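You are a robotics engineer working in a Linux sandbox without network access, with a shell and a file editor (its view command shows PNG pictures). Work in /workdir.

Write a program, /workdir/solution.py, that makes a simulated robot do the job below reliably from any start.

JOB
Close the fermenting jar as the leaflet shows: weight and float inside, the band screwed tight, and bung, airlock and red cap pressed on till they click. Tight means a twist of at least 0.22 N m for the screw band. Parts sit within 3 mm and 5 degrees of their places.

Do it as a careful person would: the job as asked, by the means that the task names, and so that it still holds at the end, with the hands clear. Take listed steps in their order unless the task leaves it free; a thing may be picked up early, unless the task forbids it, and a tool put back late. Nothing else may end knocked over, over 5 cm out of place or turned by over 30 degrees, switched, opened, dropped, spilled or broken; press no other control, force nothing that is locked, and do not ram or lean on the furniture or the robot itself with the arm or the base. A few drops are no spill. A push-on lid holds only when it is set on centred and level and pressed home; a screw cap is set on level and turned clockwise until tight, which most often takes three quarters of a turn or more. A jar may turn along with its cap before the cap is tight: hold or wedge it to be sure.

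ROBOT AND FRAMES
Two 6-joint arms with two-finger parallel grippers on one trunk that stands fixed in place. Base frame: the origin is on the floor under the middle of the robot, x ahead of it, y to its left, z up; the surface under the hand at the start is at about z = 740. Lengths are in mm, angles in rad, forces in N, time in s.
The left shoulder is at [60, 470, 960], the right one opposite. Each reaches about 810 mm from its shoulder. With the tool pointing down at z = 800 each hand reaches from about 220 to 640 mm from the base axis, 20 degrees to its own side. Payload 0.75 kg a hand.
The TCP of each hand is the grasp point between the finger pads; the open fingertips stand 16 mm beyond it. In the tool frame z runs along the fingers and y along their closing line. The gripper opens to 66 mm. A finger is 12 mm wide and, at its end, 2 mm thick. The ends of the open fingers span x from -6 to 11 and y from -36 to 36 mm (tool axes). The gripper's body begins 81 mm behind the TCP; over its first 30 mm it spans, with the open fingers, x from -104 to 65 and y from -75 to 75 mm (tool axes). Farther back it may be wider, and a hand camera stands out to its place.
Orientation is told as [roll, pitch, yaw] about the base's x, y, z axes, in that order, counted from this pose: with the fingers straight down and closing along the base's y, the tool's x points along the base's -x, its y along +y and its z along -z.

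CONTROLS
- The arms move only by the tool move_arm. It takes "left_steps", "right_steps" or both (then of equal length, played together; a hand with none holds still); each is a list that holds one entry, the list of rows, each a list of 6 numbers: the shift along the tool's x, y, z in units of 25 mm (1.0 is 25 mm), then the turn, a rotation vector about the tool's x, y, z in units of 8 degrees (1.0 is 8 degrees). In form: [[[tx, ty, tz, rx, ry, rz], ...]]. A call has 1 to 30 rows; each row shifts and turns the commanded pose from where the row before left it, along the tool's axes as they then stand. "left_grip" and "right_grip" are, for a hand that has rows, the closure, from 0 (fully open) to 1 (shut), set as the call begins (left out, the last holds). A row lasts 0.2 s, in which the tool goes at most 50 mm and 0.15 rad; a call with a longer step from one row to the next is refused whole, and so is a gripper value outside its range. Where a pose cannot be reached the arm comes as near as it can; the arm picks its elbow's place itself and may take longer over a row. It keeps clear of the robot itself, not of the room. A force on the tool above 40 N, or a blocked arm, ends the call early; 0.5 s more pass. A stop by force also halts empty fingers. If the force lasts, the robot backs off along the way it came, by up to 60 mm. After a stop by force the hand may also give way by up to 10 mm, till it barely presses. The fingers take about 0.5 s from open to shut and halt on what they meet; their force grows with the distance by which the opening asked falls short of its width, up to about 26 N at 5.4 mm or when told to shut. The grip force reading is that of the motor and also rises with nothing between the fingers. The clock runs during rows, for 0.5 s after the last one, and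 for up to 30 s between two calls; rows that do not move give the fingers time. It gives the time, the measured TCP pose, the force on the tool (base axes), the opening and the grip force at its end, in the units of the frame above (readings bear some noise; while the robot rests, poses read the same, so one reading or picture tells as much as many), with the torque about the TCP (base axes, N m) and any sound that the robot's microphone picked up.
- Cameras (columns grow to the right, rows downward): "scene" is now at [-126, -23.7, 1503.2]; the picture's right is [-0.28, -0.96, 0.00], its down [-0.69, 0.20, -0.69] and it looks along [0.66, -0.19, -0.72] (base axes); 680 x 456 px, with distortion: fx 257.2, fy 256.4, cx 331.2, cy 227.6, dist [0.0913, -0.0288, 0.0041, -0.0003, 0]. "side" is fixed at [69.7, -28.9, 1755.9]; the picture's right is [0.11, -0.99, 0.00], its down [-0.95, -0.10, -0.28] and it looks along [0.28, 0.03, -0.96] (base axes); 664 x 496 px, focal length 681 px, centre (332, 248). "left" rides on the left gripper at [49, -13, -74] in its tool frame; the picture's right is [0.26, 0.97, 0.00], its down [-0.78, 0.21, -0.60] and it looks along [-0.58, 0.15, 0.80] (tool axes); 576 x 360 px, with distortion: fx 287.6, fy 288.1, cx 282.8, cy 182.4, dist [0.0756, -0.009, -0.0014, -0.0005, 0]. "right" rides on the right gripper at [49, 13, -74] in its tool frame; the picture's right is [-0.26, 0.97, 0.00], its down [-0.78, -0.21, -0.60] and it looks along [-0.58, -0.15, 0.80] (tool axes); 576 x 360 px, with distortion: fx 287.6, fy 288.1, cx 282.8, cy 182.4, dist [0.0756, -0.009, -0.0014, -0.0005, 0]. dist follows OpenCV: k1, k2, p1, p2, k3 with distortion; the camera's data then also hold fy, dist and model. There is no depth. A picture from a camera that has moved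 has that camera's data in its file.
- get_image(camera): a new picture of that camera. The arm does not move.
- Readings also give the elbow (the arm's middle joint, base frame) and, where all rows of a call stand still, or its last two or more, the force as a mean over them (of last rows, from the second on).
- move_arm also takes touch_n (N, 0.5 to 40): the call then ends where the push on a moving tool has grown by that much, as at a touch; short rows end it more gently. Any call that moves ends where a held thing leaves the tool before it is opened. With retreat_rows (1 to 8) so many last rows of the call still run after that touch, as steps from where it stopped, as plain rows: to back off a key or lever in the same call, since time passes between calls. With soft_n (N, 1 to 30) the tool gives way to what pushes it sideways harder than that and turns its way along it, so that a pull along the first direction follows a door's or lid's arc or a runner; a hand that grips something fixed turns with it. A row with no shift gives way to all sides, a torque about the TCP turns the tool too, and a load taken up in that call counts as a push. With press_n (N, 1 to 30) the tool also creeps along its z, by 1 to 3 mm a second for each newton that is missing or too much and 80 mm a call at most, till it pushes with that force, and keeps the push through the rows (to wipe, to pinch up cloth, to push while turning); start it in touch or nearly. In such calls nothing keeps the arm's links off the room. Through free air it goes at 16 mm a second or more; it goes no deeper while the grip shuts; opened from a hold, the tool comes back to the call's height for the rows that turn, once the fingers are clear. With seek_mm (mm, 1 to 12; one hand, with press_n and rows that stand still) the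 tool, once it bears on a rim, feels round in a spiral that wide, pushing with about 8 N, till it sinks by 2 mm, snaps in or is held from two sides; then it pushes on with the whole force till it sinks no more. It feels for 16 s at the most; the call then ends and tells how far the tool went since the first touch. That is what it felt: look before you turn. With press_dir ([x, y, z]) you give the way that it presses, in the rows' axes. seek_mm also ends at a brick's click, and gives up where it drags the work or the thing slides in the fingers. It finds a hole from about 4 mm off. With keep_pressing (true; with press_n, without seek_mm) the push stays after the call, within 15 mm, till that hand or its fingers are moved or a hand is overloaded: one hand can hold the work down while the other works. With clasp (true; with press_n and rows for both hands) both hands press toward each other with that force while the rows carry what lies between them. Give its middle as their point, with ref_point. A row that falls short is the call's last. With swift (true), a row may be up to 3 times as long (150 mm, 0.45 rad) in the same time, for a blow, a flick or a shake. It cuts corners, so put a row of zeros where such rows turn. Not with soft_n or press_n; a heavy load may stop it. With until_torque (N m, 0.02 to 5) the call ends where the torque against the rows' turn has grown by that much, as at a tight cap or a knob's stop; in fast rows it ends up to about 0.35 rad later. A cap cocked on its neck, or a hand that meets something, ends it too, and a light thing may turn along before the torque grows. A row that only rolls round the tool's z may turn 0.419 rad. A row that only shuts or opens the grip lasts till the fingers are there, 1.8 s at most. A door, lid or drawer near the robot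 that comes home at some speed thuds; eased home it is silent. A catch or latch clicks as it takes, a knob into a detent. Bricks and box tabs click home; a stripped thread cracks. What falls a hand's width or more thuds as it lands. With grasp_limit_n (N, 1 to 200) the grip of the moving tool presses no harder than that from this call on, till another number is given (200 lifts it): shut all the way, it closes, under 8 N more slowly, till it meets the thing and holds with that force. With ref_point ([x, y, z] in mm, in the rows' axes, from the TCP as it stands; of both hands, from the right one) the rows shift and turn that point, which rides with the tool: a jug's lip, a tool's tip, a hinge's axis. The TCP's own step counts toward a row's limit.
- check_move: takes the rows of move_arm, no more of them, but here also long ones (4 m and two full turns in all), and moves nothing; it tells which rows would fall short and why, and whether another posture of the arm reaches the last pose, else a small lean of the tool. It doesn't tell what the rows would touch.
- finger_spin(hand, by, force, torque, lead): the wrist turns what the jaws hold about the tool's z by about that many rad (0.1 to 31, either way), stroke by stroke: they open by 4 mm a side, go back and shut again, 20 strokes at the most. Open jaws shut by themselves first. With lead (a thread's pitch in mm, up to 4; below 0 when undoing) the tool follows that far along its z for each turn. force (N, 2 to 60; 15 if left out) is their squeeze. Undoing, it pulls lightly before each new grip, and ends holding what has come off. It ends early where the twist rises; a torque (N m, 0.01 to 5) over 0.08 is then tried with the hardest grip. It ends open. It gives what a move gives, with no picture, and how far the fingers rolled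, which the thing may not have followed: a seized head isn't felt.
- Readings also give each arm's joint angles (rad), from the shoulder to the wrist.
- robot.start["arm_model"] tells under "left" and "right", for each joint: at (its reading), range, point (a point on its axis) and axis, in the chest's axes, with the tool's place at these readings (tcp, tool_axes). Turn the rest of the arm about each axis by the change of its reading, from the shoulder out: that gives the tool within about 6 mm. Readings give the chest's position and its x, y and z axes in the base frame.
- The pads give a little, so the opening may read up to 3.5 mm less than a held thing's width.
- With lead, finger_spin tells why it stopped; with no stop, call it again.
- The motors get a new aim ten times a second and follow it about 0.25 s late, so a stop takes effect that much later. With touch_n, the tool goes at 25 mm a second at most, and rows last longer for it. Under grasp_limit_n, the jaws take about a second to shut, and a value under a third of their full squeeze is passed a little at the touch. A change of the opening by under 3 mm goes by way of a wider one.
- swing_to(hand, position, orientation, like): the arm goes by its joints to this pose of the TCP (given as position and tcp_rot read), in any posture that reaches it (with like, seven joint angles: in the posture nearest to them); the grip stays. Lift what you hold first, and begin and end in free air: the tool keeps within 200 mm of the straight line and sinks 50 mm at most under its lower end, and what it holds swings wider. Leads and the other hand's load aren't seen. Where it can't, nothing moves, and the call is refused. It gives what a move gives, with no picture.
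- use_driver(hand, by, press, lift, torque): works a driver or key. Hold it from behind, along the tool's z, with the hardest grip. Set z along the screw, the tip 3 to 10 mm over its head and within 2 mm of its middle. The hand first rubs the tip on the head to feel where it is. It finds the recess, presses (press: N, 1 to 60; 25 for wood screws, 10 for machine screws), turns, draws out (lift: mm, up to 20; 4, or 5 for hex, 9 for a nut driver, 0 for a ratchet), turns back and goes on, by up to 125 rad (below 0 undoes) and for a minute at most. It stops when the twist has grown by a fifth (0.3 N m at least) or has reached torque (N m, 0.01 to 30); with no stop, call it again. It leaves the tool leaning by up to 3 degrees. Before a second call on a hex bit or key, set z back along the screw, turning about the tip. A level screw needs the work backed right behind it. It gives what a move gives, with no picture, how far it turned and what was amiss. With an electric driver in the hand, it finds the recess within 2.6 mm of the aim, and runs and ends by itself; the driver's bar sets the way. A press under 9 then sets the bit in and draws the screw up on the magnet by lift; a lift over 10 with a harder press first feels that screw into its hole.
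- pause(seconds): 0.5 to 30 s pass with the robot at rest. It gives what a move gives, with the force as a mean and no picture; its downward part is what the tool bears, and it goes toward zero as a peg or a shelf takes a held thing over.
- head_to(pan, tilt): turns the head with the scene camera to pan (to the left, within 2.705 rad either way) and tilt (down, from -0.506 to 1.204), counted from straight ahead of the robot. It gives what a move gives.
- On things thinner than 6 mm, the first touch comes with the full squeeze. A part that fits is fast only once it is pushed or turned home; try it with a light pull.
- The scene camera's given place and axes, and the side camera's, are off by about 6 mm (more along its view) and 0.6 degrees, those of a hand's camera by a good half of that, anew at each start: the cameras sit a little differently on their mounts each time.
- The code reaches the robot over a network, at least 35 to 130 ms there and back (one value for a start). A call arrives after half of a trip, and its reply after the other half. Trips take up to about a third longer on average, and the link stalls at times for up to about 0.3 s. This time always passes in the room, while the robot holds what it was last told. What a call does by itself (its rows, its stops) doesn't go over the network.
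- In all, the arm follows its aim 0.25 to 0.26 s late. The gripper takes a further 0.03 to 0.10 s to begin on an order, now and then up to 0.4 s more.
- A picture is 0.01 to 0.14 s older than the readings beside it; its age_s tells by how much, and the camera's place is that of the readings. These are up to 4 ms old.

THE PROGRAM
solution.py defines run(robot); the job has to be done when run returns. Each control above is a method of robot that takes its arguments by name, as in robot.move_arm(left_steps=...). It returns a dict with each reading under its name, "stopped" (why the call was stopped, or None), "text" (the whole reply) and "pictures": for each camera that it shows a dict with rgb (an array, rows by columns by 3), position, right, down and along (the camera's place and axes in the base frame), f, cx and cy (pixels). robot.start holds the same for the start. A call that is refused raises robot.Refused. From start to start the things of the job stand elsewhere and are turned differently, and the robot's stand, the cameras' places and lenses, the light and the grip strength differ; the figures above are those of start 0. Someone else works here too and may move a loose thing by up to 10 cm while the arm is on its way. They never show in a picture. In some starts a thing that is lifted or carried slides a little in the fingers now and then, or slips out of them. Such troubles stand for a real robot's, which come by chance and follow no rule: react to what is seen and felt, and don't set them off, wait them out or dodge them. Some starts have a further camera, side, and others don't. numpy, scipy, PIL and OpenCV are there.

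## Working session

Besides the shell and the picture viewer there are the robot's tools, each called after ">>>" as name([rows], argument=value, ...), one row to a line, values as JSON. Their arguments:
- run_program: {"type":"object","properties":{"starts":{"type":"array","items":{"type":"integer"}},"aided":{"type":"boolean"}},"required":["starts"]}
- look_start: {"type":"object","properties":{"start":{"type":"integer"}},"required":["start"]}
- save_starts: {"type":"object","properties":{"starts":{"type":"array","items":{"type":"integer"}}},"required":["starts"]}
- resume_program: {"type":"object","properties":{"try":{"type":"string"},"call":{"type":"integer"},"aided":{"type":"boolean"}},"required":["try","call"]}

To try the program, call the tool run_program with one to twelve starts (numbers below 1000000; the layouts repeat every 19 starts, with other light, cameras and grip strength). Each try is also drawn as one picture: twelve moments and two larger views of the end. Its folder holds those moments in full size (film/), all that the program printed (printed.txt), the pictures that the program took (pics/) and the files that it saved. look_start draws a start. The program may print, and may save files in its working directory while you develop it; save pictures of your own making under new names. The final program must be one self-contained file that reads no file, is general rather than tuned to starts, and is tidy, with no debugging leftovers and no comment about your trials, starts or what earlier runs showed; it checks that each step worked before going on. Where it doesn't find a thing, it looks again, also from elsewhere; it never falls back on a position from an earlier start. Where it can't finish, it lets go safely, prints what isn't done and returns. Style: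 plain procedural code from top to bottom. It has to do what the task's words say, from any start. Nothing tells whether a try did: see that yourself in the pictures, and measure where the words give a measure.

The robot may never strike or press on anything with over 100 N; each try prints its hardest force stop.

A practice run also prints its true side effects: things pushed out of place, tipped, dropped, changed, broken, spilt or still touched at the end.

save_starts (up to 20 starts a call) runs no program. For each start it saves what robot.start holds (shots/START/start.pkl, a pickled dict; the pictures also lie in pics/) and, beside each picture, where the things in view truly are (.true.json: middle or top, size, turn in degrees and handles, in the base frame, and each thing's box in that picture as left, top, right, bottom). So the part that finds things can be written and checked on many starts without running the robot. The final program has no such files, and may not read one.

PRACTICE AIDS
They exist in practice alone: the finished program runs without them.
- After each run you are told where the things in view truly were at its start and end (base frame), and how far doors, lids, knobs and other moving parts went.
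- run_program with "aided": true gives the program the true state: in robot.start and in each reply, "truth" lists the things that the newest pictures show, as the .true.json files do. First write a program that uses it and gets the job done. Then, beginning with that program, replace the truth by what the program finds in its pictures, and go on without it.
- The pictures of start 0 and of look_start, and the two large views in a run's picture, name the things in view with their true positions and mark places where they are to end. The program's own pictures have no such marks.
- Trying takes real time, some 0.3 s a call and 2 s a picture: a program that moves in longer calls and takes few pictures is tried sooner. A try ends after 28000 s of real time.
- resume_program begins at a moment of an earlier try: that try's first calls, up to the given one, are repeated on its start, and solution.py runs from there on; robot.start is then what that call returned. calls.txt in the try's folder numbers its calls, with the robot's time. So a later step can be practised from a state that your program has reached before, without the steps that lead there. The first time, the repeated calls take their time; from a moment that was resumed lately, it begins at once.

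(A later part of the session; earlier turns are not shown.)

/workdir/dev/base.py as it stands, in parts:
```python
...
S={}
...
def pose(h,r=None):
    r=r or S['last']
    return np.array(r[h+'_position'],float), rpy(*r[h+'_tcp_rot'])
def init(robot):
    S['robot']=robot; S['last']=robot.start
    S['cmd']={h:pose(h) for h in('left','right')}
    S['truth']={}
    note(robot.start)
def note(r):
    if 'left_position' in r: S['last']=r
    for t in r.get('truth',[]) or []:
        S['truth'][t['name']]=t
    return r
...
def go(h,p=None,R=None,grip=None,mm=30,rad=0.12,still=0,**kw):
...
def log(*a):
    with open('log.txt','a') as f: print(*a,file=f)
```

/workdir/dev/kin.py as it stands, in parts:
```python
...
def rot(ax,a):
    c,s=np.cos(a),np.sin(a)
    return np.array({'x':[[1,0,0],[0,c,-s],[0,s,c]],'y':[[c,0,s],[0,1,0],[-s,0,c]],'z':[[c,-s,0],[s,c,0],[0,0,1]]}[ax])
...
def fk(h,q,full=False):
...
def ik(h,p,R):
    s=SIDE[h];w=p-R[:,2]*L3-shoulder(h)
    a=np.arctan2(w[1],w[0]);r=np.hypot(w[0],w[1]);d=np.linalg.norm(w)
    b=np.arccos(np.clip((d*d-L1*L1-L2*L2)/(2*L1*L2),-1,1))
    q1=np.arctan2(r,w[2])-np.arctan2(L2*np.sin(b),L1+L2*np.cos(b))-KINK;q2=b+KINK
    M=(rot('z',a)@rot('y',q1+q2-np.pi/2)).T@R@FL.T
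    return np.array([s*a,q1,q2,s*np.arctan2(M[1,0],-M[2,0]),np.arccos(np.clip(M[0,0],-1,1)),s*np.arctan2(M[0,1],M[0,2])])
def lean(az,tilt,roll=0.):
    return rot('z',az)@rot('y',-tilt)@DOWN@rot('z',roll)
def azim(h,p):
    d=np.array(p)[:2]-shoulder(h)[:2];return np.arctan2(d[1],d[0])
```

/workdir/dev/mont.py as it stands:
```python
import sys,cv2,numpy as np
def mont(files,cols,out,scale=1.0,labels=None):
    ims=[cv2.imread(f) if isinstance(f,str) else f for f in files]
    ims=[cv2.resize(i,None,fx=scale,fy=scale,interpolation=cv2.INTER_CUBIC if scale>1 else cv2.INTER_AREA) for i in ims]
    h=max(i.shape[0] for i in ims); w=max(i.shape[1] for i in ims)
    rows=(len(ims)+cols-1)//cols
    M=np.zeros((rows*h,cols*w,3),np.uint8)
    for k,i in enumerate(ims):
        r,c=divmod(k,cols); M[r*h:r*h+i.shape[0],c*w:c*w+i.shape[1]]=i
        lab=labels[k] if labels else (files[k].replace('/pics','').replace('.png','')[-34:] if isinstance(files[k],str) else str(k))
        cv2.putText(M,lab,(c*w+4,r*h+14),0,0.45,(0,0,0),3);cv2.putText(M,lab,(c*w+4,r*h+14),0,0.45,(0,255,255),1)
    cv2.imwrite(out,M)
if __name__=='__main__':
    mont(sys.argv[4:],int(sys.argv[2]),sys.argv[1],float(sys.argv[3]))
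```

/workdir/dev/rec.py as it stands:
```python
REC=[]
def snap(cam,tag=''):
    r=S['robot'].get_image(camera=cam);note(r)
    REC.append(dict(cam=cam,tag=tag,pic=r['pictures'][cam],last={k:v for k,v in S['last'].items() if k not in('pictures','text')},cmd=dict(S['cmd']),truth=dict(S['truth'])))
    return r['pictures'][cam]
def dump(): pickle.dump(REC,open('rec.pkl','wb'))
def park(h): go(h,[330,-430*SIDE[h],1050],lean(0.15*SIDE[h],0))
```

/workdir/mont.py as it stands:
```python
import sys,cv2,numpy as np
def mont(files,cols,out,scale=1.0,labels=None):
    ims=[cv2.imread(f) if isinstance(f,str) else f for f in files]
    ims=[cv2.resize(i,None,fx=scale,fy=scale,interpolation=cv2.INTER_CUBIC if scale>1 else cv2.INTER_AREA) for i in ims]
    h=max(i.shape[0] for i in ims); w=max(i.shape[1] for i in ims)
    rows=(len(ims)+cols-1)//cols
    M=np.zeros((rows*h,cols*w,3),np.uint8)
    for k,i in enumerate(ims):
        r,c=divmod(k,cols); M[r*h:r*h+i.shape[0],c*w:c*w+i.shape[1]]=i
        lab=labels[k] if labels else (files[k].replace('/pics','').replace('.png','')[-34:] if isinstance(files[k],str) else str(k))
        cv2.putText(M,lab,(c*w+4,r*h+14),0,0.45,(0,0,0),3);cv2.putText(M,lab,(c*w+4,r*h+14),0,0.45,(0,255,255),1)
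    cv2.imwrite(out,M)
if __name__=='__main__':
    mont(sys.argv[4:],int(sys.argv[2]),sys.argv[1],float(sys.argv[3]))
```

```bash
cd /workdir; cat runs/005_start0/log.txt | tr -s ' '
```

```text
still 6.7 [0. 0. 0. 0. 0. 0.] [ 1.6 -7.7 -6.8 -0.1 3.5 0.3] [ 0.1 -1.5 -1. -0. 0. -0. ] [1.93 0.72 5.6 ]
still 7.5 [0. 0. 0. 0. 0. 0.] [ 1.6 -7.9 -5.8 -0.1 2.7 0.3] [ 0.2 -1.6 -1.5 -0. -0.2 -0. ] [1.79 0.72 5.4 ]
still 8.2 [0. 0. 0. 0. 0. 0.] [ 1.7 -7.8 -5.2 -0.1 2. 0.5] [ 0. -1.8 -1.1 -0.1 0. -0. ] [1.72 0.8 5.2 ]
j0 9.0 [ 3. 0. -0. 0. -0. 0.] [ 1.7 -6.6 -7. -0.1 4.6 0.5] [ 0.2 -1.4 -0.8 0. -0. -0. ] [1.72 0.8 5.1 ]
j0 9.8 [ 6. 0. 0. -0. -0. -0.] [ 3. -7.6 -5. 0.1 2.6 -0.3] [-0. -1.2 0. -0.1 0.5 -0. ] [1.53 1.44 5. ]
j0 10.5 [ 9. -0. 0. -0. -0. -0.] [ 5.3 -7.1 -5.2 2.2 3.3 -0.3] [-0.2 -0.5 0.8 -0.1 0.5 -0. ] [1.43 2.86 4.8 ]
j0 11.3 [12. 0. -0. -0. -0. -0.] [ 7.8 -6.1 -5. 3.9 3.1 -2.8] [ 0.1 -0.3 0.6 -0.1 0.4 -0. ] [1.33 4.27 4.3 ]
j0 12.1 [15. 0. 0. -0. -0. -0.] [11.2 -6.1 -5.9 3.8 5. -2.4] [-0.4 -1.2 -0.3 -0.2 0.1 -0. ] [1.24 5.83 4.5 ]
j0 12.9 [18. 0. -0. -0. 0. 0.] [16.7 -6.8 -4.1 2.6 3.9 -2.1] [ 0.1 -0.5 -0.3 0.1 -0.1 0. ] [0.89 8.25 4.3 ]
j0 13.6 [15. 0. 0. -0. -0. -0.] [17.6 -6.3 -4. 0.2 4.3 -0.8] [-0.4 -0.7 0.5 -0.1 0.6 0. ] [0.75 8.25 4. ]
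j0 14.4 [12. 0. -0. -0. -0. -0.] [16.3 -5.8 -1.7 -0.3 -3.5 1.1] [-0.1 -1.6 -2.3 -0. -0.8 0. ] [1.5 7.59 3.4 ]
j0 15.3 [ 9. -0. 0. -0. -0. -0.] [12.6 -5.1 0.4 -0.1 -5.2 0.4] [ 0.3 -1.2 -2.1 0.1 -0.8 0. ] [1.17 5.91 2.5 ]
j0 16.1 [ 6. 0. 0. -0. -0. -0.] [10.2 -5. 0.9 0. -5.9 -0.1] [ 0.1 -0.4 -0.8 -0. -0.3 -0. ] [1.14 4.78 2.3 ]
j0 16.9 [ 3. 0. -0. 0. -0. 0.] [ 5.4 -4.5 0.1 2.7 1.4 -2.5] [-0. 0.3 1.9 -0.2 1. -0.1] [-0.05 2.97 2. ]
j0 17.6 [ 0. 0. 0. 0. -0. -0.] [ 0.5 -5.4 0.8 3.9 1.6 -3.2] [ 0.1 0.2 1.9 -0.1 1.1 -0.1] [-0.26 0.86 2.2 ]
j0 18.4 [-3. 0. 0. 0. -0. -0.] [-0. -5.1 0.7 4.1 1.4 -3.7] [ 0.2 0.3 2.7 -0. 1.5 -0. ] [-0.19 0.64 2.1 ]
j0 19.2 [-6. 0. 0. -0. -0. -0.] [-3.5 -4.2 0.2 5.2 0. -3.8] [ 0.1 -0.9 -0.2 0.1 0.4 0. ] [ 0.19 -0.78 1.9 ]
j0 19.9 [ 0. 0. 0. 0. -0. -0.] [-3. -5. 1.6 3.3 -4.7 -0.3] [-0.1 -0.9 -0.9 -0. -0.1 -0. ] [ 0.68 -0.87 2. ]
j1 20.7 [ 0. 3. -0. 0. 0. -0.] [-1.4 -4.2 0.5 2.9 -5.4 1.5] [-0.7 -1.3 -1.4 -0.2 -0.3 -0. ] [ 1.13 -0.18 2. ]
j1 21.5 [ 0. 6. 0. -0. 0. 0.] [-1.5 -4.2 1. 5.4 -5.8 -0.1] [-0.3 -0.6 0.7 -0.2 0.5 -0. ] [1.07 0.18 1.9 ]
j1 22.3 [ 0. 9. 0. 0. -0. -0.] [-2.3 -1.6 0.9 5.6 -5.3 -1. ] [ 0. -1.3 -0.6 -0.1 0.1 -0. ] [ 0.84 -0.17 0.7 ]
j1 23.0 [-0. 12. 0. -0. -0. -0.] [-2.3 4.9 0.7 5.9 2.4 -2.1] [-0.1 0.6 3. -0. 1.6 0. ] [-0.99 -0.11 -2.6 ]
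j1 23.8 [-0. 15. 0. 0. -0. -0.] [-1.7 7.7 0.6 5.5 2.6 -0.3] [ 0.3 -0.6 1.2 0.1 1.2 0. ] [-1.2 0.11 -3.9 ]
j1 24.6 [ 0. 18. 0. -0. -0. 0.] [-1.5 7.9 0.4 5.5 -0.3 -0.2] [-0.4 -1.4 -0.6 -0.1 0.3 0. ] [-0.56 0.16 -3.8 ]
j1 25.4 [-0. 15. 0. 0. -0. -0.] [-1.7 8.9 -1. 5.5 2.2 -0.4] [-0.3 -1. 0.4 -0.1 0.7 0. ] [-0.63 0.09 -3.9 ]
j1 26.1 [-0. 12. 0. -0. -0. -0.] [-1.5 8.8 -0.6 5.5 1.8 -0.2] [ 0.3 -0. 1.2 0.1 0.6 0. ] [-0.7 0.16 -4. ]
j1 26.9 [ 0. 9. 0. 0. -0. -0.] [-1.6 8.6 -0.1 5.7 2.4 -1.4] [-0.2 0.2 1.3 -0. 0.8 0. ] [-0.99 0.17 -4.1 ]
j1 27.7 [ 0. 6. 0. -0. 0. 0.] [-2. 8.9 -0.7 6.8 4.8 -1.4] [-0.1 1. 2.3 -0. 1. 0. ] [-1.27 0.18 -4.1 ]
j1 28.4 [ 0. 3. -0. 0. 0. -0.] [-2.1 9.3 -2. 4.6 4.7 -1.2] [-0.4 0.7 0.4 -0. 0.2 0.1] [-0.86 -0.26 -3.9 ]
j1 29.2 [ 0. 0. 0. 0. -0. -0.] [-1.2 8.5 -0.9 4.4 2.3 -0.1] [-0.5 1.5 1.6 -0.1 0.4 0. ] [-0.7 0.16 -3.8 ]
j1 30.1 [ 0. -3. 0. 0. -0. -0.] [-1.1 8.5 -1.8 4.4 5.3 -0.1] [ 0.1 1.6 0. 0.1 -0.4 0. ] [-0.99 0.17 -3.6 ]
j1 30.9 [ 0. -6. 0. -0. -0. -0.] [-1.1 8.3 -1.3 3.1 1. 0.7] [-0. 1.3 0.5 -0. -0.2 0. ] [-0.28 0.01 -3.5 ]
j1 31.6 [ 0. 0. 0. 0. -0. -0.] [-1.1 7.9 -0.7 4.1 -4.2 1. ] [-0.2 0. -2.5 -0.1 -1.5 -0. ] [ 0.57 0.12 -3.3 ]
j2 32.4 [-0. 0. 3. 0. -0. -0.] [-0.6 7.8 -1.3 4. 1.5 1.6] [ 0. 0.5 0. 0. -0.4 0. ] [-0.34 0.36 -3.3 ]
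j2 33.2 [ 0. 0. 6. 0. 0. -0.] [-0.6 7.8 -1.3 4. 1.5 1.6] [ 0.1 -0.6 -2.7 0. -1.5 -0. ] [-0.34 0.36 -3.3 ]
j2 33.9 [-0. 0. 9. -0. -0. -0.] [-1. 8.3 6.7 4.1 -3. 1.2] [-0.1 -0.5 -2.9 -0. -1.6 -0. ] [-2.12 0.21 -5.8 ]
j2 34.7 [ 0. -0. 12. -0. 0. -0.] [-1. 7.6 8.2 4.1 -3.7 1.2] [-0.3 0.2 -0.8 -0.1 -0.8 -0. ] [-2.4 0.21 -5.9 ]
j2 35.6 [ 0. 0. 15. 0. -0. -0.] [-1.1 7.6 8.3 4.2 -2.9 1. ] [-0. -1. -2.9 0. -1.5 -0. ] [-2.61 0.15 -6. ]
j2 36.4 [ 0. 0. 18. -0. -0. -0.] [-0.8 7.5 14.1 4.1 -3.6 1.3] [-0.1 0.1 -1.2 -0. -1. -0. ] [-4.38 0.27 -7.7 ]
j2 37.1 [ 0. 0. 15. 0. -0. -0.] [-0.8 6.5 15.5 4.1 -2. 1.4] [ 0.1 0.4 -0.3 -0. -0.5 0. ] [-5.08 0.3 -7.7 ]
j2 37.9 [ 0. -0. 12. -0. 0. -0.] [-0.2 6.5 12.9 3. 5.6 1.7] [0.1 1.7 3.2 0. 1.4 0. ] [-5.72 0.39 -7.2 ]
j2 38.8 [-0. 0. 9. -0. -0. -0.] [-0.8 6.6 12. 4.3 -1.6 0.3] [ 0.1 1. 0. 0. -0.2 0. ] [-4.02 0.33 -6.7 ]
j2 39.5 [ 0. 0. 6. 0. 0. -0.] [-0.8 6.7 11.1 4.3 -0.8 0.3] [-0.1 1.6 2.4 -0. 0.9 0. ] [-3.88 0.33 -6.5 ]
j2 40.3 [-0. 0. 3. 0. -0. -0.] [-0.2 6.5 4.5 2.7 2. 2.8] [-0.3 1.7 2.6 -0.1 1. 0. ] [-2.25 0.35 -4.5 ]
j2 41.1 [ 0. 0. 0. 0. -0. -0.] [-0.5 6.6 -3.8 2. 8.3 1. ] [-0.1 1.1 1.7 0.1 0.9 0.1] [-0.78 0.09 -2.2 ]
j2 41.9 [-0. 0. -3. 0. -0. -0.] [-0.5 6.2 -5.1 -0.8 6.8 3.6] [-0.3 1.4 2.7 0. 1.1 0.1] [-0.08 -0.35 -1.6 ]
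j2 42.6 [ 0. 0. -6. -0. -0. -0.] [-0.2 6.7 -6.3 -1.1 -1.4 5.1] [ 0. 0.2 -0.9 0. -0.5 0. ] [ 1.9 -0.27 -1.1 ]
j2 43.4 [ 0. 0. 0. 0. -0. -0.] [-0. 6.5 -6. -1.2 -1.5 5.3] [-0.3 -0.3 -1.6 -0.1 -1.1 0. ] [ 1.83 -0.2 -1.1 ]
j3 44.2 [ 0. 0. 0. 3. -0. -0.] [-0. 6. -5.3 -1.2 -1.7 5.3] [-0.2 0.4 -1.2 -0.1 -1.1 -0. ] [ 1.69 -0.19 -1.1 ]
j3 45.0 [ 0. 0. 0. 6. -0. -0.] [-0.6 5.6 -4.5 11.7 -2. -4. ] [ 0.7 0.1 -1.1 0.3 -0.9 0. ] [ 1.53 1.58 -1.1 ]
j3 45.9 [ 0. 0. 0. 9. -0. -0.] [-0.2 6. -5.5 9.1 0.5 -2. ] [ 0.5 0.5 -0.6 0.3 -0.8 0. ] [ 1.32 1.38 -1.1 ]
j3 46.6 [ 0. 0. 0. 12. -0. -0.] [ 0.5 5.6 -4.9 8.9 0.3 -1.2] [-0.2 0.2 -0.4 0. -0.5 0. ] [ 1.18 1.66 -1.1 ]
j3 47.4 [ 0. 0. 0. 15. -0. -0.] [ 1.4 6.5 -5.5 19.4 -0. -4.6] [ 0.3 -0.5 -1.7 0. -0.9 -0. ] [ 1.39 3.78 -1.3 ]
j3 48.1 [ 0. 0. 0. 18. -0. -0.] [ 1.3 6.3 -5.1 19.5 -0.2 -4.8] [ 0.4 -0.6 -1.8 0.1 -1. -0. ] [ 1.32 3.71 -1.3 ]
j3 48.9 [ 0. 0. 0. 15. -0. -0.] [ 1.4 6.1 -4.8 19.4 -0.3 -4.6] [ 0.3 -0. -1.5 0. -1. -0. ] [ 1.25 3.78 -1.3 ]
j3 49.7 [ 0. 0. 0. 12. -0. -0.] [ 1.3 5.8 -4.4 19.5 -0.4 -4.8] [ 0.1 -0.1 -1. -0.1 -0.6 -0. ] [ 1.17 3.71 -1.3 ]
j3 50.5 [ 0. 0. 0. 9. -0. -0.] [ 0.8 5.8 -4.8 11.6 0. -3.5] [ 0.6 -0.3 -1.2 0.3 -0.6 0.1] [ 1.2 2.23 -1.2 ]
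j3 51.2 [ 0. 0. 0. 6. -0. -0.] [ 0.8 6.2 -5.5 11.6 0.3 -3.5] [-0.3 -1. -2.4 -0. -1. 0. ] [ 1.34 2.22 -1.2 ]
j3 52.0 [ 0. 0. 0. 3. -0. -0.] [ 0.6 6. -5.1 11.6 0.1 -3.7] [ 0.5 -1. -2.4 0.3 -1.1 0. ] [ 1.27 2.15 -1.2 ]
j3 52.8 [ 0. 0. 0. 0. -0. -0.] [ 0.3 5.4 -3.8 5.2 -0.5 -4.2] [-0.3 -0.2 -1.2 -0. -0.6 0. ] [ 1.02 0.96 -1.3 ]
j3 53.5 [ 0. 0. 0. -3. -0. -0.] [ 0.3 5.4 -3.8 5.2 -0.5 -4.2] [ 0.1 -0.4 -1.8 0.1 -0.9 0. ] [ 1.02 0.96 -1.3 ]
j3 54.3 [ 0. 0. 0. -6. -0. 0.] [ 0.5 5.7 -4.3 -1.5 -0.4 -2.9] [ 0. -0.1 -0.7 0.1 -0.4 0. ] [ 1.13 -0.03 -1.3 ]
j3 55.1 [ 0. 0. 0. 0. -0. -0.] [ 0.3 5.7 -4.3 -2. -0.4 -0.8] [ 0. 0.1 -0.9 0.1 -0.6 0. ] [ 1.13 -0.18 -1.3 ]
j4 55.8 [ 0. 0. 0. 0. 3. -0.] [ 0.8 4.8 -2.5 4.3 5.7 -5. ] [-0. 0.7 1.4 -0.1 0.5 -0. ] [-0.6 1.08 -1.7 ]
j4 56.6 [ 0. 0. 0. 0. 6. -0.] [ 0.8 4.7 -2.6 4.3 6. -5. ] [ 0.4 -0.1 -0.3 0. -0.2 -0. ] [-0.6 1.08 -1.6 ]
j4 57.4 [ 0. 0. 0. 0. 9. -0.] [ 0.7 4.9 -2.9 4.3 6.1 -5.2] [ 0.1 -0.7 -2.1 -0.1 -1. -0. ] [-0.54 1.01 -1.6 ]
j4 58.1 [ 0. 0. 0. 0. 12. -0.] [ 0.7 4.5 -2.3 4.3 5.8 -5.2] [ 0.3 -0.1 -1.4 0.1 -1. 0. ] [-0.68 1.01 -1.6 ]
j4 58.9 [ 0. 0. 0. -0. 15. -0.] [ 0.7 5.1 -2.5 4.3 7.4 -5.1] [-0. -0.6 -2.6 -0. -1.5 -0. ] [-0.96 1.02 -1.9 ]
j4 59.7 [ 0. 0. 0. 0. 18. -0.] [ 0.2 4.1 -1.1 3.6 17. -7.1] [-0.4 0.7 0.6 -0.1 -0. 0. ] [-3.23 0.66 -2.2 ]
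j4 60.4 [ 0. 0. 0. -0. 15. -0.] [ 0.2 4.1 -1.1 3.6 17. -7.1] [ 0.3 0.6 0.2 0.1 -0.2 -0. ] [-3.23 0.66 -2.2 ]
j4 61.3 [ 0. 0. 0. 0. 12. -0.] [ 0.7 4.2 -1.6 2.6 17.4 -2.1] [-0.2 0.1 -0.1 -0.2 0. -0.1] [-3.16 0.73 -2.1 ]
j4 62.0 [ 0. 0. 0. 0. 9. -0.] [ 0.7 4.5 -2.5 0.1 15. -0.7] [-0.1 0.2 -0.3 0. -0.1 0. ] [-2.39 0.36 -1.9 ]
j4 62.8 [ 0. 0. 0. 0. 6. -0.] [ 0.7 4.5 -2.5 0.1 15. -0.7] [-0.3 -0.1 -0.2 -0. 0. 0.1] [-2.39 0.36 -1.9 ]
j4 63.6 [ 0. 0. 0. 0. 3. -0.] [-1.9 3.9 -0.3 9.5 2.5 -8.7] [ 0. 0.1 -0.4 -0. -0.2 -0. ] [-0.62 0.66 -1.8 ]
j4 64.4 [ 0. 0. 0. 0. -0. -0.] [-2. 4.1 -0.6 9.5 2.6 -8.9] [-0.1 0.3 0.4 -0.1 0.3 -0.1] [-0.55 0.58 -1.8 ]
j4 65.2 [ 0. 0. 0. -0. -3. -0.] [-1.3 4.5 -2.4 4.6 -1.1 -6.3] [-0.3 0. -0.7 0. -0.4 0. ] [ 0.71 0.12 -1.3 ]
j4 66.0 [ 0. 0. 0. 0. -6. -0.] [-1.5 4.7 -2.7 4.7 -0.9 -6.5] [-0.2 0.5 0.9 0. 0.5 0. ] [ 0.78 0.05 -1.3 ]
j4 66.8 [ 0. 0. 0. 0. -0. -0.] [-1.5 4.5 -2.9 4.7 -0.7 -6.5] [-0.1 -0.1 -1. 0. -0.5 0. ] [ 0.78 0.05 -1.2 ]
j5 67.6 [ 0. 0. 0. 0. -0. 3.] [-2. 4.4 -2.6 5.3 1.2 0.4] [-0.2 0.3 0.4 0. 0. 0. ] [ 0.35 -0.08 -1.3 ]
j5 68.3 [ 0. 0. 0. 0. -0. 6.] [-1.8 4.5 -3.1 5.3 1.6 0.6] [0.2 0.5 0.6 0.2 0. 0. ] [ 0.42 -0.01 -1.2 ]
j5 69.1 [ 0. 0. 0. 0. -0. 9.] [-1.8 4.5 -3.1 5.3 1.6 0.6] [-0.2 0.9 1. 0.1 0.2 0. ] [ 0.42 -0.01 -1.2 ]
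j5 69.8 [ 0. 0. 0. 0. -0. 12.] [-1.5 3.5 -1.2 3.5 1.7 8.9] [-0.3 0.8 0.7 -0. 0.1 0. ] [-0.15 -0.14 -1.3 ]
j5 70.6 [ 0. 0. 0. 0. -0. 15.] [-1.5 3.5 -1.2 3.5 1.7 8.9] [0.1 0.3 1.5 0.1 0.8 0. ] [-0.15 -0.14 -1.3 ]
j5 71.4 [ 0. 0. 0. 0. -0. 18.] [-1.3 3.5 -1.7 3.5 2.1 9.1] [0. 1. 1.9 0.1 0.8 0. ] [-0.07 -0.07 -1.2 ]
j5 72.2 [ 0. 0. 0. 0. -0. 15.] [-1.5 3.6 -2.2 3.5 2.6 8.9] [-0.2 0.5 1.4 0.1 0.7 0.1] [-0. -0.14 -1.1 ]
j5 72.9 [ 0. 0. 0. 0. -0. 12.] [-1.4 3.8 -2.5 3.5 2.7 9.1] [-0.3 0.6 1.7 -0. 0.9 0. ] [ 0.07 -0.07 -1.1 ]
j5 73.7 [ 0. 0. 0. 0. -0. 9.] [-1.5 3.9 -3. 3.5 3.1 8.9] [-0.3 -0.3 0.9 -0.1 0.6 0. ] [ 0.14 -0.15 -1. ]
j5 74.5 [ 0. 0. 0. 0. -0. 6.] [-1.4 4. -3.5 3.5 3.5 9.1] [-0.2 0.4 1.4 -0. 0.7 0. ] [ 0.21 -0.08 -0.9 ]
j5 75.2 [ 0. 0. 0. 0. -0. 3.] [-1.8 4.2 -4.1 4.8 5.9 2.9] [ 0.3 0.8 1.8 0. 0.7 -0. ] [-0.07 -0.07 -0.9 ]
j5 76.0 [ 0. 0. 0. 0. -0. -0.] [-1.8 4.6 -4.8 4.8 6.2 2.9] [-0.2 0.5 1.6 -0.1 0.8 -0. ] [ 0.07 -0.07 -0.9 ]
j5 76.8 [ 0. 0. 0. 0. -0. -3.] [-1.1 3.7 -3.8 4.1 -3.9 1.1] [-0.2 -0.7 -2. 0.1 -0.9 0.1] [ 1.77 0.16 -0.4 ]
j5 77.5 [ 0. 0. 0. 0. -0. -6.] [-1.1 3.5 -3.5 3.9 -4. -7.7] [ 0.1 -0.2 -1.2 -0. -0.8 -0. ] [ 1.7 0.09 -0.4 ]
j5 78.3 [ 0. 0. 0. 0. -0. -0.] [-1. 4. -4. 3.8 -3. -7.4] [ 0.4 -0.3 -1.2 0. -0.8 -0. ] [ 1.63 0.16 -0.5 ]
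```

```bash
cd /workdir
cat > dev/e4.py <<'E'
def run(robot):
    init(robot)
    park('left')
    h='right';p=np.array([380,-130,900.]);R=lean(azim(h,p),0.2)
    go(h,p+[0,0,60],R);go(h,p,still=3)
    q0=ik(h,p,R);A=rot('z',azim(h,p))
    def rep(t):
        r=S['last'];q=np.delete(r[h+'_joint angles'],2)
        log(t,(A.T@(S['cmd'][h][0]-p)).round(1),(A.T@(pose(h)[0]-p)).round(1),((q-ik(h,*S['cmd'][h]))*1000).round(0))
    for i in range(6): go(h);rep('still')
    for i in range(2): note(robot.pause(seconds=5));rep('pause')
    for i in range(6): go(h,p+[0,0,-0.02*(i+1)]);rep('tiny')
    for i in range(12): go(h,p+A@[0.3*(i+1),0,0]);rep('rad')
    for i in range(12): go(h,p+A@[3.6,0.3*(i+1),0]);rep('tan')
    for i in range(12): go(h,p+A@[0,0,-2*(i+1)]);rep('down2')
    for i in range(6): go(h,p+A@[0,0,-24-6*(i+1)],mm=1);rep('down6')
E
cat dev/base.py dev/kin.py dev/rec.py dev/e4.py > solution.py
```

```text
(no output)
```

>>> run_program(starts=[0], aided=true)

```text
start 0: the program ran to its end; ended at 65 s after 59 calls; force stops 0; side effects: none; picture: runs/006_start0/film.png
truly, at the start (base frame, mm): fermenting jar middle [335.0, 107.0, 807.0], turned -3.0 degrees; pickling weight middle [290.0, -25.0, 771.0], turned -90.0 degrees; airlock lid middle [370.0, -25.0, 767.0], turned -90.0 degrees; airlock float middle [285.0, -85.0, 779.0], turned -90.0 degrees; screw band middle [365.0, -110.0, 767.0], turned -90.0 degrees; rubber bung middle [288.0, -264.0, 752.0], turned 42.0 degrees; airlock middle [438.0, 141.0, 778.0], turned -114.0 degrees; airlock cap middle [290.0, -198.0, 764.0], turned -90.0 degrees; airlock parts board middle [330.0, -110.0, 749.0], turned -90.0 degrees; fermenting jar leaflet middle [638.0, 130.0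, 873.0], turned -93.0 degrees
truly, at the end (base frame, mm): fermenting jar middle [335.0, 107.0, 807.0], turned -3.0 degrees; pickling weight middle [290.0, -25.0, 771.0], turned -90.0 degrees; airlock lid middle [370.0, -25.0, 767.0], turned -90.0 degrees; airlock float middle [285.0, -85.0, 779.0], turned -90.0 degrees; screw band middle [365.0, -110.0, 767.0], turned -90.0 degrees; rubber bung middle [288.0, -264.0, 752.0], turned 42.0 degrees; airlock middle [438.0, 141.0, 778.0], turned -114.0 degrees; airlock cap middle [290.0, -198.0, 764.0], turned -90.0 degrees; airlock parts board middle [330.0, -110.0, 749.0], turned -90.0 degrees; fermenting jar leaflet middle [638.0, 130.0, 873.0], turned -93.0 degrees; shipping label middle [445.0, 770.0, 815.0], turned -90.0 degrees
```

```bash
cd /workdir; cat runs/006_start0/log.txt | tr -s ' '
```

```text
still [0. 0. 0.] [1.9 0.7 5.6] [ 1. -8. -7. -0. 3. 0.]
still [0. 0. 0.] [1.8 0.7 5.4] [ 1. -8. -7. -0. 3. 0.]
still [0. 0. 0.] [1.7 0.8 5.2] [ 1. -8. -7. -0. 3. -2.]
still [0. 0. 0.] [1.6 0.7 5. ] [ 1. -8. -5. -0. 3. -2.]
still [0. 0. 0.] [1.6 0.8 4.9] [ 1. -8. -5. -0. 3. -2.]
still [0. 0. 0.] [1.5 0.7 4.8] [ 1. -6. -5. -0. 3. -2.]
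pause [0. 0. 0.] [1.1 0.7 4. ] [ 1. -6. -5. -0. 3. -2.]
pause [0. 0. 0.] [0.9 0.7 3.5] [ 1. -5. -5. -0. 3. -2.]
tiny [ 0. 0. -0.] [1.2 0.7 3.6] [ 1. -5. -5. -0. 3. -2.]
tiny [ 0. 0. -0.] [1.1 0.6 3.5] [ 1. -5. -5. -0. 3. -2.]
tiny [ 0. 0. -0.1] [1.1 0.6 3.5] [ 1. -5. -5. -0. 3. -2.]
tiny [ 0. 0. -0.1] [1.1 0.6 3.4] [ 1. -5. -3. 2. 3. -2.]
tiny [ 0. 0. -0.1] [1.1 0.6 3.3] [ 1. -5. -3. 2. 4. -2.]
tiny [ 0. 0. -0.1] [1.1 0.6 3.3] [ 1. -5. -3. 2. 4. -2.]
rad [0.3 0. 0. ] [1. 0.7 3.2] [ 1. -6. -2. 2. 3. -2.]
rad [ 0.6 -0. 0. ] [1. 0.7 3.2] [ 1. -7. -0. 2. 2. -2.]
rad [ 0.9 -0. 0. ] [1. 0.7 3.1] [ 1. -8. 1. 2. 2. -2.]
rad [1.2 0. 0. ] [1.1 0.6 3.1] [ 1. -8. 1. 2. 1. -2.]
rad [1.5 0. 0. ] [0.9 0.7 2. ] [ 1. -5. 2. 2. 1. -2.]
rad [ 1.8 -0. 0. ] [1. 0.7 2. ] [ 1. -6. 3. 2. 0. -2.]
rad [ 2.1 -0. 0. ] [1.2 0.7 2. ] [ 1. -7. 5. 2. -0. -2.]
rad [2.4 0. 0. ] [1.3 0.7 2. ] [ 1. -8. 6. 2. -1. -2.]
rad [ 2.7 -0. 0. ] [1.4 0.7 2.1] [ 1. -9. 6. 2. -1. -2.]
rad [ 3. -0. 0.] [2.6 0.6 1.7] [ 1. -7. 4. 2. 0. -2.]
rad [3.3 0. 0. ] [2.6 0.6 1.7] [ 1. -8. 4. 2. -0. -2.]
rad [ 3.6 -0. 0. ] [2.8 0.6 1.8] [ 1. -7. 5. 2. -1. -2.]
tan [3.6 0.3 0. ] [2.8 0.6 1.6] [ 1. -7. 5. 2. -1. -3.]
tan [3.6 0.6 0. ] [2.9 0.5 1.6] [-0. -7. 5. 2. -1. -4.]
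tan [3.6 0.9 0. ] [3. 0.6 1.5] [-1. -7. 5. 3. -1. -4.]
tan [3.6 1.2 0. ] [3.1 0.6 1.6] [-1. -7. 3. 3. -1. -5.]
tan [3.6 1.5 0. ] [3.3 0.6 1.6] [-2. -5. 3. 3. -1. -6.]
tan [3.6 1.8 0. ] [2.9 0.7 1.8] [-3. -5. 3. 3. -1. -7.]
tan [3.6 2.1 0. ] [3.1 0.7 1.8] [-4. -5. 1. 3. -1. -7.]
tan [3.6 2.4 0. ] [3.5 1.9 1.9] [-2. -5. 1. 3. -1. -6.]
tan [3.6 2.7 0. ] [3.5 2.4 1.9] [-2. -5. 1. 4. 1. -5.]
tan [3.6 3. 0. ] [3.5 2.5 1.8] [-3. -5. 1. 4. 1. -6.]
tan [3.6 3.3 0. ] [3.6 2.8 1.7] [-1. -5. 1. 4. 1. -6.]
tan [3.6 3.6 0. ] [3.5 2.9 1.7] [-2. -5. 1. 4. -1. -6.]
down2 [ 0. 0. -2.] [ 1.6 1.8 -1.5] [ 3. 3. -6. 2. 3. 0.]
down2 [ 0. 0. -4.] [ 1.5 1.9 -2.3] [ 3. 0. -8. 2. 3. 0.]
down2 [ 0. 0. -6.] [ 1.9 1.8 -2.5] [ 3. -2. -9. 2. 5. 0.]
down2 [ 0. 0. -8.] [ 1.6 1.6 -3.7] [ 3. -5. -6. 2. 4. -0.]
down2 [ 0. 0. -10.] [ 2.3 1.3 -5.5] [ 3. -5. -9. 2. 5. -2.]
down2 [ 0. 0. -12.] [ 2. 1.6 -7.5] [ 3. -6. -5. 2. 2. 0.]
down2 [ 0. 0. -14.] [ 1.7 1.4 -9.8] [ 3. -4. -8. 2. 5. -2.]
down2 [ 0. 0. -16.] [ 2.9 1.3 -11.5] [ 3. -3. -10. 2. 4. 0.]
down2 [ 0. 0. -18.] [ 2.6 1.5 -12.9] [ 3. -4. -9. 2. 5. 0.]
down2 [ 0. 0. -20.] [ 2.8 1.4 -14.8] [ 3. -4. -10. 2. 3. -2.]
down2 [ 0. 0. -22.] [ 2.7 1.1 -16.6] [ 3. -6. -9. 2. 4. -2.]
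down2 [ 0. 0. -24.] [ 2.7 1. -18.1] [ 3. -7. -8. 2. 4. -2.]
down6 [ 0. 0. -30.] [ 2.3 1.1 -24.5] [ 3. -6. -9. 2. 3. -2.]
down6 [ 0. 0. -36.] [ 2.6 1. -30.8] [ 3. -6. -8. 2. 3. -2.]
down6 [ 0. 0. -42.] [ 3.3 1. -37.6] [ 1. -4. -9. 2. 4. -2.]
down6 [ 0. 0. -48.] [ 3.1 1. -43.9] [ 1. -2. -10. 2. 2. -2.]
down6 [ 0. 0. -54.] [ 3.1 1. -49.1] [ 1. -6. -8. 2. 3. -2.]
down6 [ 0. 0. -60.] [ 3.6 0.9 -55.4] [ 1. -5. -10. 2. 2. -2.]
```

```bash
cd /workdir; cat > dev/ctl.py <<'E'
DQ={'left':np.radians([.75,.03,.13,-1.75,-.73,-1.8]),'right':np.radians([-1.03,.17,-.17,2.42,.55,-2.1])}
TOOL={'left':np.array([-2.,0,-1.3]),'right':np.array([-1.5,0,-1.5])}
TIP=np.array([4.6,0,16.])
def joints(h): return np.delete(S['last'][h+'_joint angles'],2)
def corr(h,q):
    p0,R0=fk(h,q);p1,R1=fk(h,q+DQ[h]);return R0.T@(p1+R1@(TOOL[h]+TIP)-p0),R0.T@R1
def tip(h):
    p,R=pose(h);d,M=corr(h,joints(h));return p+R@d,R@M
def toread(h,p,R):
    p=np.array(p,float);d,M=corr(h,ik(h,p-R@TIP,R));R=R@M.T;return p-R@d,R
def goto(h,p,R=None,**kw):
    R=S['R',h] if R is None else R;S['R',h]=R
    return go(h,*toread(h,p,R),**kw)
def descend(h,p,step=8,tol=0.7,n=25):
    p=np.array(p,float)
    for i in range(n):
        e=p-tip(h)[0]
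        if e[2]>-tol: break
        e[2]=max(e[2],-step);go(h,S['cmd'][h][0]+e*[.7,.7,1],mm=4)
        if pose(h)[0][2]-S['cmd'][h][0][2]>13: log('contact');break
    rep(h,'descended',p)
def rep(h,t,p=None):
    r=S['last'];q=ik(h,*pose(h));T=fk(h,q,True)[2].T@np.r_[np.array(r[h+'_wrist_force'])/1000,r[h+'_wrist_torque']]
    ex=[l for l in r['text'].split('\n') if not l.startswith(('left','right','chest','head','clock'))]
    log(t,'tip',(tip(h)[0]-(0 if p is None else np.array(p))).round(1),'lag',(pose(h)[0]-S['cmd'][h][0]).round(1),'dq',((q-ik(h,*S['cmd'][h]))*1000).round(0),'tau',T.round(1),'F',r[h+'_wrist_force'],'w',r[h+'_grip_width'],r[h+'_finger_force'],*ex)
def tr(*names):
    for n in names:
        t=[v for k,v in S['truth'].items() if k.endswith(n)][0];log('   truth',n,t['centre'],t['yaw'],t['tilt'],t['foot_top_z'])
    return np.array([*t['centre'][:2],t['foot_top_z'][0]])
E
cat > dev/e5.py <<'E'
def run(robot):
    init(robot)
    park('left');park('right')
    h='right';p=np.array([500,-200,740.]);R=lean(azim(h,p),0.4)
    goto(h,p+[0,0,40],R,grip=1.);descend(h,p-[0,0,20],step=3)
    for i in range(8):
        go(h,S['cmd'][h][0]-[0,0,3]);rep(h,'press',p)
    goto(h,p+[0,0,40]);rep(h,'up',p);park(h)
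    h='left';p=tr('jar');R=lean(azim(h,p),0.)
    goto(h,p+[0,0,175],R);descend(h,p+[0,0,140]);snap(h,'jar');descend(h,p+[0,0,118]);snap(h,'jar')
    go(h,grip=1.,still=4);rep(h,'grip',p);snap(h,'jar');tr('jar')
    for i in range(5):
        go(h,S['cmd'][h][0]+[0,0,7]);rep(h,'lift',p);snap('scene');tr('jar')
    w=np.array([290,150,740.]);goto(h,w+[0,0,145],lean(azim(h,w)+0.7,0),mm=10);rep(h,'carry',w);snap('scene');tr('jar')
    descend(h,w+[0,0,116]);go(h,grip=0.,still=4);goto(h,w+[0,0,200],mm=10);snap('scene');tr('jar')
    park(h)
    dump()
E
cat dev/base.py dev/kin.py dev/rec.py dev/ctl.py dev/e5.py > solution.py
```

```text
(no output)
```

>>> run_program(starts=[0], aided=true)

```text
start 0: the program ran to its end; ended at 72 s after 73 calls; force stops 1, the hardest at 40 N; side effects: none; picture: runs/007_start0/film.png
truly, at the start (base frame, mm): fermenting jar middle [335.0, 107.0, 807.0], turned -3.0 degrees; pickling weight middle [290.0, -25.0, 771.0], turned -90.0 degrees; airlock lid middle [370.0, -25.0, 767.0], turned -90.0 degrees; airlock float middle [285.0, -85.0, 779.0], turned -90.0 degrees; screw band middle [365.0, -110.0, 767.0], turned -90.0 degrees; rubber bung middle [288.0, -264.0, 752.0], turned 42.0 degrees; airlock middle [438.0, 141.0, 778.0], turned -114.0 degrees; airlock cap middle [290.0, -198.0, 764.0], turned -90.0 degrees; airlock parts board middle [330.0, -110.0, 749.0], turned -90.0 degrees; fermenting jar leaflet middle [638.0, 130.0, 873.0], turned -93.0 degrees
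truly, at the end (base frame, mm): fermenting jar middle [292.0, 145.0, 807.0], turned 40.0 degrees; pickling weight middle [290.0, -25.0, 771.0], turned -90.0 degrees; airlock lid middle [370.0, -25.0, 767.0], turned -90.0 degrees; airlock float middle [285.0, -85.0, 779.0], turned -90.0 degrees; screw band middle [365.0, -110.0, 767.0], turned -90.0 degrees; rubber bung middle [288.0, -264.0, 752.0], turned 42.0 degrees; airlock middle [438.0, 141.0, 778.0], turned -114.0 degrees; airlock cap middle [290.0, -198.0, 764.0], turned -90.0 degrees; shipping label middle [445.0, 770.0, 815.0], turned -90.0 degrees
```

```bash
cd /workdir; cat runs/007_start0/log.txt | tr -s ' '
```

```text
contact
descended tip [ 3.5 1.7 22. ] lag [ 5.4 2.3 13.2] dq [ -5. -23. -9. 28. 15. -24.] tau [-0.7 -8.3 -1.6 -0. 0.6 0.1] F [-7.3, -6.1, 20.8] w 0.0 20.2
press tip [3.9 1.6 2.1] lag [ 5.7 2.3 16.3] dq [ -5. -30. -8. 26. 19. -22.] tau [-0.3 -9.1 -0.7 0.1 1.2 0.1] F [-11.7, -7.9, 24.4] w 0.0 20.5
press tip [4.5 2.1 1.9] lag [ 6.2 2.8 19.1] dq [ -5. -37. -6. 31. 18. -28.] tau [ -0.4 -11.5 -0.9 -0. 1.4 0. ] F [-14.4, -9.9, 30.6] w 0.0 20.4
press tip [4.9 2.4 1.9] lag [ 6.6 3.1 22.1] dq [ -4. -44. -4. 26. 21. -22.] tau [ -1.1 -11.5 0.2 -0.1 2. 0. ] F [-17.3, -13.3, 31.9] w 0.0 20.3
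STOPPED stopped in row 1 (right hand): the force on the tool passed its limit at 40 N (the readings are from after the stop); the commanded pose is now the measured one
press tip [7.5 1.1 1.8] lag [ 9.1 1.8 25. ] dq [ -9. -49. -5. 30. 20. -27.] tau [-0.6 -6.2 0.2 -0.1 1. 0. ] F [-9.9, -7.4, 17.0] w 0.0 0.0 stops so far: 1, the hardest at 40 N stopped in row 1 (right hand): the force on the tool passed its limit at 40 N (the readings are from after the stop); the commanded pose is now the measured one
press tip [7.2 1.3 2.1] lag [ 8.8 1.9 28.3] dq [-10. -58. -4. 45. 30. -43.] tau [-0. -1.2 0.2 -0.1 0.3 -0.1] F [-2.3, -1.6, 3.6] w 0.2 0.3 stops so far: 1, the hardest at 40 N
press tip [7.8 1.6 2.1] lag [ 9.3 2.3 31.3] dq [ -9. -64. -3. 40. 32. -37.] tau [ 0.1 -3.3 0.3 -0.1 0.8 -0.1] F [-5.9, -3.5, 9.6] w 0.0 0.0 stops so far: 1, the hardest at 40 N
press tip [8. 1.7 2.2] lag [ 9.5 2.4 34.4] dq [-10. -73. 1. 49. 33. -47.] tau [-0.5 -3.8 0.9 -0. 1.2 0. ] F [-8.0, -5.9, 12.0] w 0.0 0.3 stops so far: 1, the hardest at 40 N
press tip [8.4 1.9 2.1] lag [ 9.9 2.6 37.3] dq [-11. -79. 2. 51. 38. -49.] tau [-0.6 -7.1 1.5 -0. 1.9 0. ] F [-14.5, -10.4, 21.5] w 0.0 0.2 stops so far: 1, the hardest at 40 N
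up tip [ 2.5 0.9 55.9] lag [ 2.4 0.7 16. ] dq [ -6. -32. -5. 31. 23. -28.] tau [ 0.2 1.9 -0.7 -0. -0.8 -0. ] F [4.9, 3.5, -5.8] w 0.0 0.0 stops so far: 1, the hardest at 40 N
 truth jar [335.0, 107.0, 807.0] -3.0 0 [740.0, 875.0]
descended tip [ 0.1 0.3 -0.4] lag [ 0.8 -1.8 2.1] dq [ 2. 2. -11. -2. 7. 10.] tau [ 0.3 -1.9 -1.5 0.2 -0. 0. ] F [0.3, -1.7, 4.5] w 66.0 0.2 stops so far: 1, the hardest at 40 N
descended tip [ 0.3 0. -0.5] lag [ 1.9 -2.2 1.8] dq [ 1. 5. -15. -4. 9. 11.] tau [ 0.1 -1.8 -1.3 0. 0. -0. ] F [0.6, -0.9, 4.3] w 66.0 0.1 stops so far: 1, the hardest at 40 N
grip tip [ 0.6 0.4 117. ] lag [ 2.2 -1.8 1.3] dq [ -1. 5. -14. -1. 7. 9.] tau [-0.2 -3.5 -3.4 -0.2 -0.7 -0. ] F [3.8, -4.1, 7.5] w 56.6 26.0 stops so far: 1, the hardest at 40 N
 truth jar [335.0, 107.0, 807.0] -3.0 0 [740.0, 875.0]
lift tip [ 0.1 0.8 117. ] lag [ 1.7 -1.5 -5.7] dq [-1. 16. -5. -1. -9. 9.] tau [ 0.1 0.1 -0.2 -0. -0.5 -0. ] F [0.2, -0.5, -1.1] w 56.6 25.9 stops so far: 1, the hardest at 40 N
 truth jar [335.0, 107.0, 808.0] -3.0 0 [740.0, 875.0]
lift tip [ -2.9 4.2 117.9] lag [ -1.2 1.6 -11.8] dq [-0. 25. 1. 0. -2. 7.] tau [-0.2 3.2 1.8 -0.1 -0.3 -0. ] F [0.4, 0.2, -7.7] w 56.6 26.2 stops so far: 1, the hardest at 40 N
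 truth jar [333.0, 110.0, 808.0] -2.0 1 [740.0, 877.0]
lift tip [ -4.9 7. 118.4] lag [ -3.1 4.2 -18.3] dq [-1. 34. 11. 1. -5. 6.] tau [ 0.4 4.1 2.2 0.1 -0.4 -0. ] F [-0.5, -0.7, -9.9] w 56.4 26.2 stops so far: 1, the hardest at 40 N
 truth jar [330.0, 113.0, 809.0] -2.0 0 [741.0, 877.0]
lift tip [ -5.2 7.2 122.7] lag [ -3.4 4.3 -21. ] dq [-0. 40. 11. 1. -5. 6.] tau [-0.2 4.6 2. -0.2 -0.8 0. ] F [1.7, -1.5, -11.3] w 56.4 25.7 stops so far: 1, the hardest at 40 N
 truth jar [330.0, 113.0, 814.0] -2.0 0 [746.0, 881.0]
lift tip [ -5.1 7. 129. ] lag [ -3.3 4. -21.7] dq [-0. 43. 9. 1. -1. 5.] tau [-0.4 5. 2. -0.3 -1. -0. ] F [2.6, -1.9, -12.3] w 56.4 25.7 stops so far: 1, the hardest at 40 N
 truth jar [330.0, 114.0, 819.0] -2.0 0 [752.0, 887.0]
carry tip [ -0.3 1.7 132.6] lag [ 0.1 1.1 -12.3] dq [-3. 36. -7. 3. 5. -1.] tau [ 0.1 2.3 -2.6 0.1 -2.6 -0. ] F [8.0, -11.3, -7.7] w 56.4 25.8 stops so far: 1, the hardest at 40 N
 truth jar [291.0, 152.0, 823.0] 36.0 2 [754.0, 891.0]
contact
descended tip [2.7 0.6 1.5] lag [22.9 3.7 13.8] dq [-47. -17. -28. -15. 10. -29.] tau [-3.1 -8.6 -7.5 -1.8 -0.6 -0.2] F [11.0, -0.8, 22.9] w 56.6 25.6 stops so far: 1, the hardest at 40 N
 truth jar [292.0, 145.0, 807.0] 40.0 0 [740.0, 875.0]
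```

```bash
cd /workdir
cat > dev/e6.py <<'E'
def lower(h,z,step=3,n=25,lim=11):
    for i in range(n):
        e=z-tip(h)[0][2]
        if e>-0.5: break
        go(h,S['cmd'][h][0]+[0,0,max(e,-step)],mm=2);rep(h,'  low')
        if pose(h)[0][2]-S['cmd'][h][0][2]>lim: log('contact');break
def pick(h,n,zt,w,tilt,top):
    p=tr(n);R=lean(azim(h,p),tilt)
    goto(h,[*p[:2],max(tip(h)[0][2],900)],R,grip=1-w/66);goto(h,p+[0,0,top+20]);descend(h,p+[0,0,top+5]);snap(h,n+' pre');descend(h,p+[0,0,zt],step=5);snap(h,n+' at')
    go(h,grip=1.,still=4);rep(h,'grip',p);snap(h,n+' grip');tr(n)
    goto(h,p+[0,0,zt+40],mm=10);snap(h,n+' lift');tr(n);rep(h,'lift')
def place(h,o,n,ref,zt,entry,seat,tilt,w,lim=11):
    j=tr(ref);j[2]=0;p=tip(h)[0];z=entry+zt+30
    goto(h,[*p[:2],z]);goto(h,j+[0,0,z],lean(azim(h,j),tilt));aim=j.copy()
    for g in (15,8,3):
        descend(h,aim+[0,0,entry+zt+g]);snap(o,n+' obs');snap(h,n+' own');b=tr(n);aim[:2]=(tip(h)[0]+j-b)[:2]
    lower(h,seat+zt,lim=lim);snap(o,n+' in');tr('jar',n)
    go(h,pose(h)[0]-[0,0,3]);go(h,grip=1-w/66,still=3);rep(h,'open');go(h,S['cmd'][h][0]+[0,0,70],mm=8);snap(o,n+' done');snap(h,n+' done');tr('jar',n)
def run(robot):
    init(robot)
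    park('left');park('right');j=tr('jar');a=azim('left',j)
    goto('left',j+[-150*np.cos(a),-150*np.sin(a),150],lean(a,0.3))
    h='right';t=0.42
    pick(h,'weight',14,30,t,26);place(h,'left','weight','jar',14,875,835,t,20)
    pick(h,'lid',10,40,t,18);place(h,'left','lid','jar',10,875,866,t,34)
    pick(h,'band',6,66,t,18);place(h,'left','band','jar',6,878,858,t,66)
    dump()
E
cat dev/base.py dev/kin.py dev/rec.py dev/ctl.py dev/e6.py > solution.py
cat > rv.py <<'E'
import sys,pickle,re
from mont import mont
R=[r for r in pickle.load(open(f'runs/{sys.argv[1]}/rec.pkl','rb')) if re.search(sys.argv[2],r['tag']+' '+r['cam'])]
if len(sys.argv)>5: R=eval('R['+sys.argv[5]+']')
mont([r['pic']['rgb'][::-1,::-1,::-1].copy() if r['cam'] in('left','right') else r['pic']['rgb'][...,::-1].copy() for r in R],int(sys.argv[3]),'v/a.png',float(sys.argv[4]),[r['tag']+' '+r['cam'] for r in R]);print(len(R))
E
```

```text
(no output)
```

>>> run_program(starts=[0], aided=true)

```text
start 0: the program ran to its end; ended at 133 s after 142 calls; force stops 0; side effects: none; picture: runs/008_start0/film.png
truly, at the start (base frame, mm): fermenting jar middle [335.0, 107.0, 807.0], turned -3.0 degrees; pickling weight middle [290.0, -25.0, 771.0], turned -90.0 degrees; airlock lid middle [370.0, -25.0, 767.0], turned -90.0 degrees; airlock float middle [285.0, -85.0, 779.0], turned -90.0 degrees; screw band middle [365.0, -110.0, 767.0], turned -90.0 degrees; rubber bung middle [288.0, -264.0, 752.0], turned 42.0 degrees; airlock middle [438.0, 141.0, 778.0], turned -114.0 degrees; airlock cap middle [290.0, -198.0, 764.0], turned -90.0 degrees; airlock parts board middle [330.0, -110.0, 749.0], turned -90.0 degrees; fermenting jar leaflet middle [638.0, 130.0,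 873.0], turned -93.0 degrees
truly, at the end (base frame, mm): fermenting jar middle [373.0, 22.0, 793.0], turned -29.0 degrees; pickling weight middle [376.0, -22.0, 800.0], turned -174.0 degrees; airlock lid middle [365.0, -108.0, 771.0], turned 109.0 degrees; airlock float middle [259.0, -117.0, 779.0], turned 174.0 degrees; screw band middle [321.0, -96.0, 767.0], turned -94.0 degrees; rubber bung middle [288.0, -264.0, 752.0], turned 42.0 degrees; airlock middle [438.0, 141.0, 778.0], turned -114.0 degrees; airlock cap middle [290.0, -198.0, 764.0], turned -90.0 degrees; airlock parts board middle [330.0, -110.0, 749.0], turned -90.0 degrees; fermenting jar leaflet middle [638.0, 130.0, 873.0], turned -93.0 degrees
```

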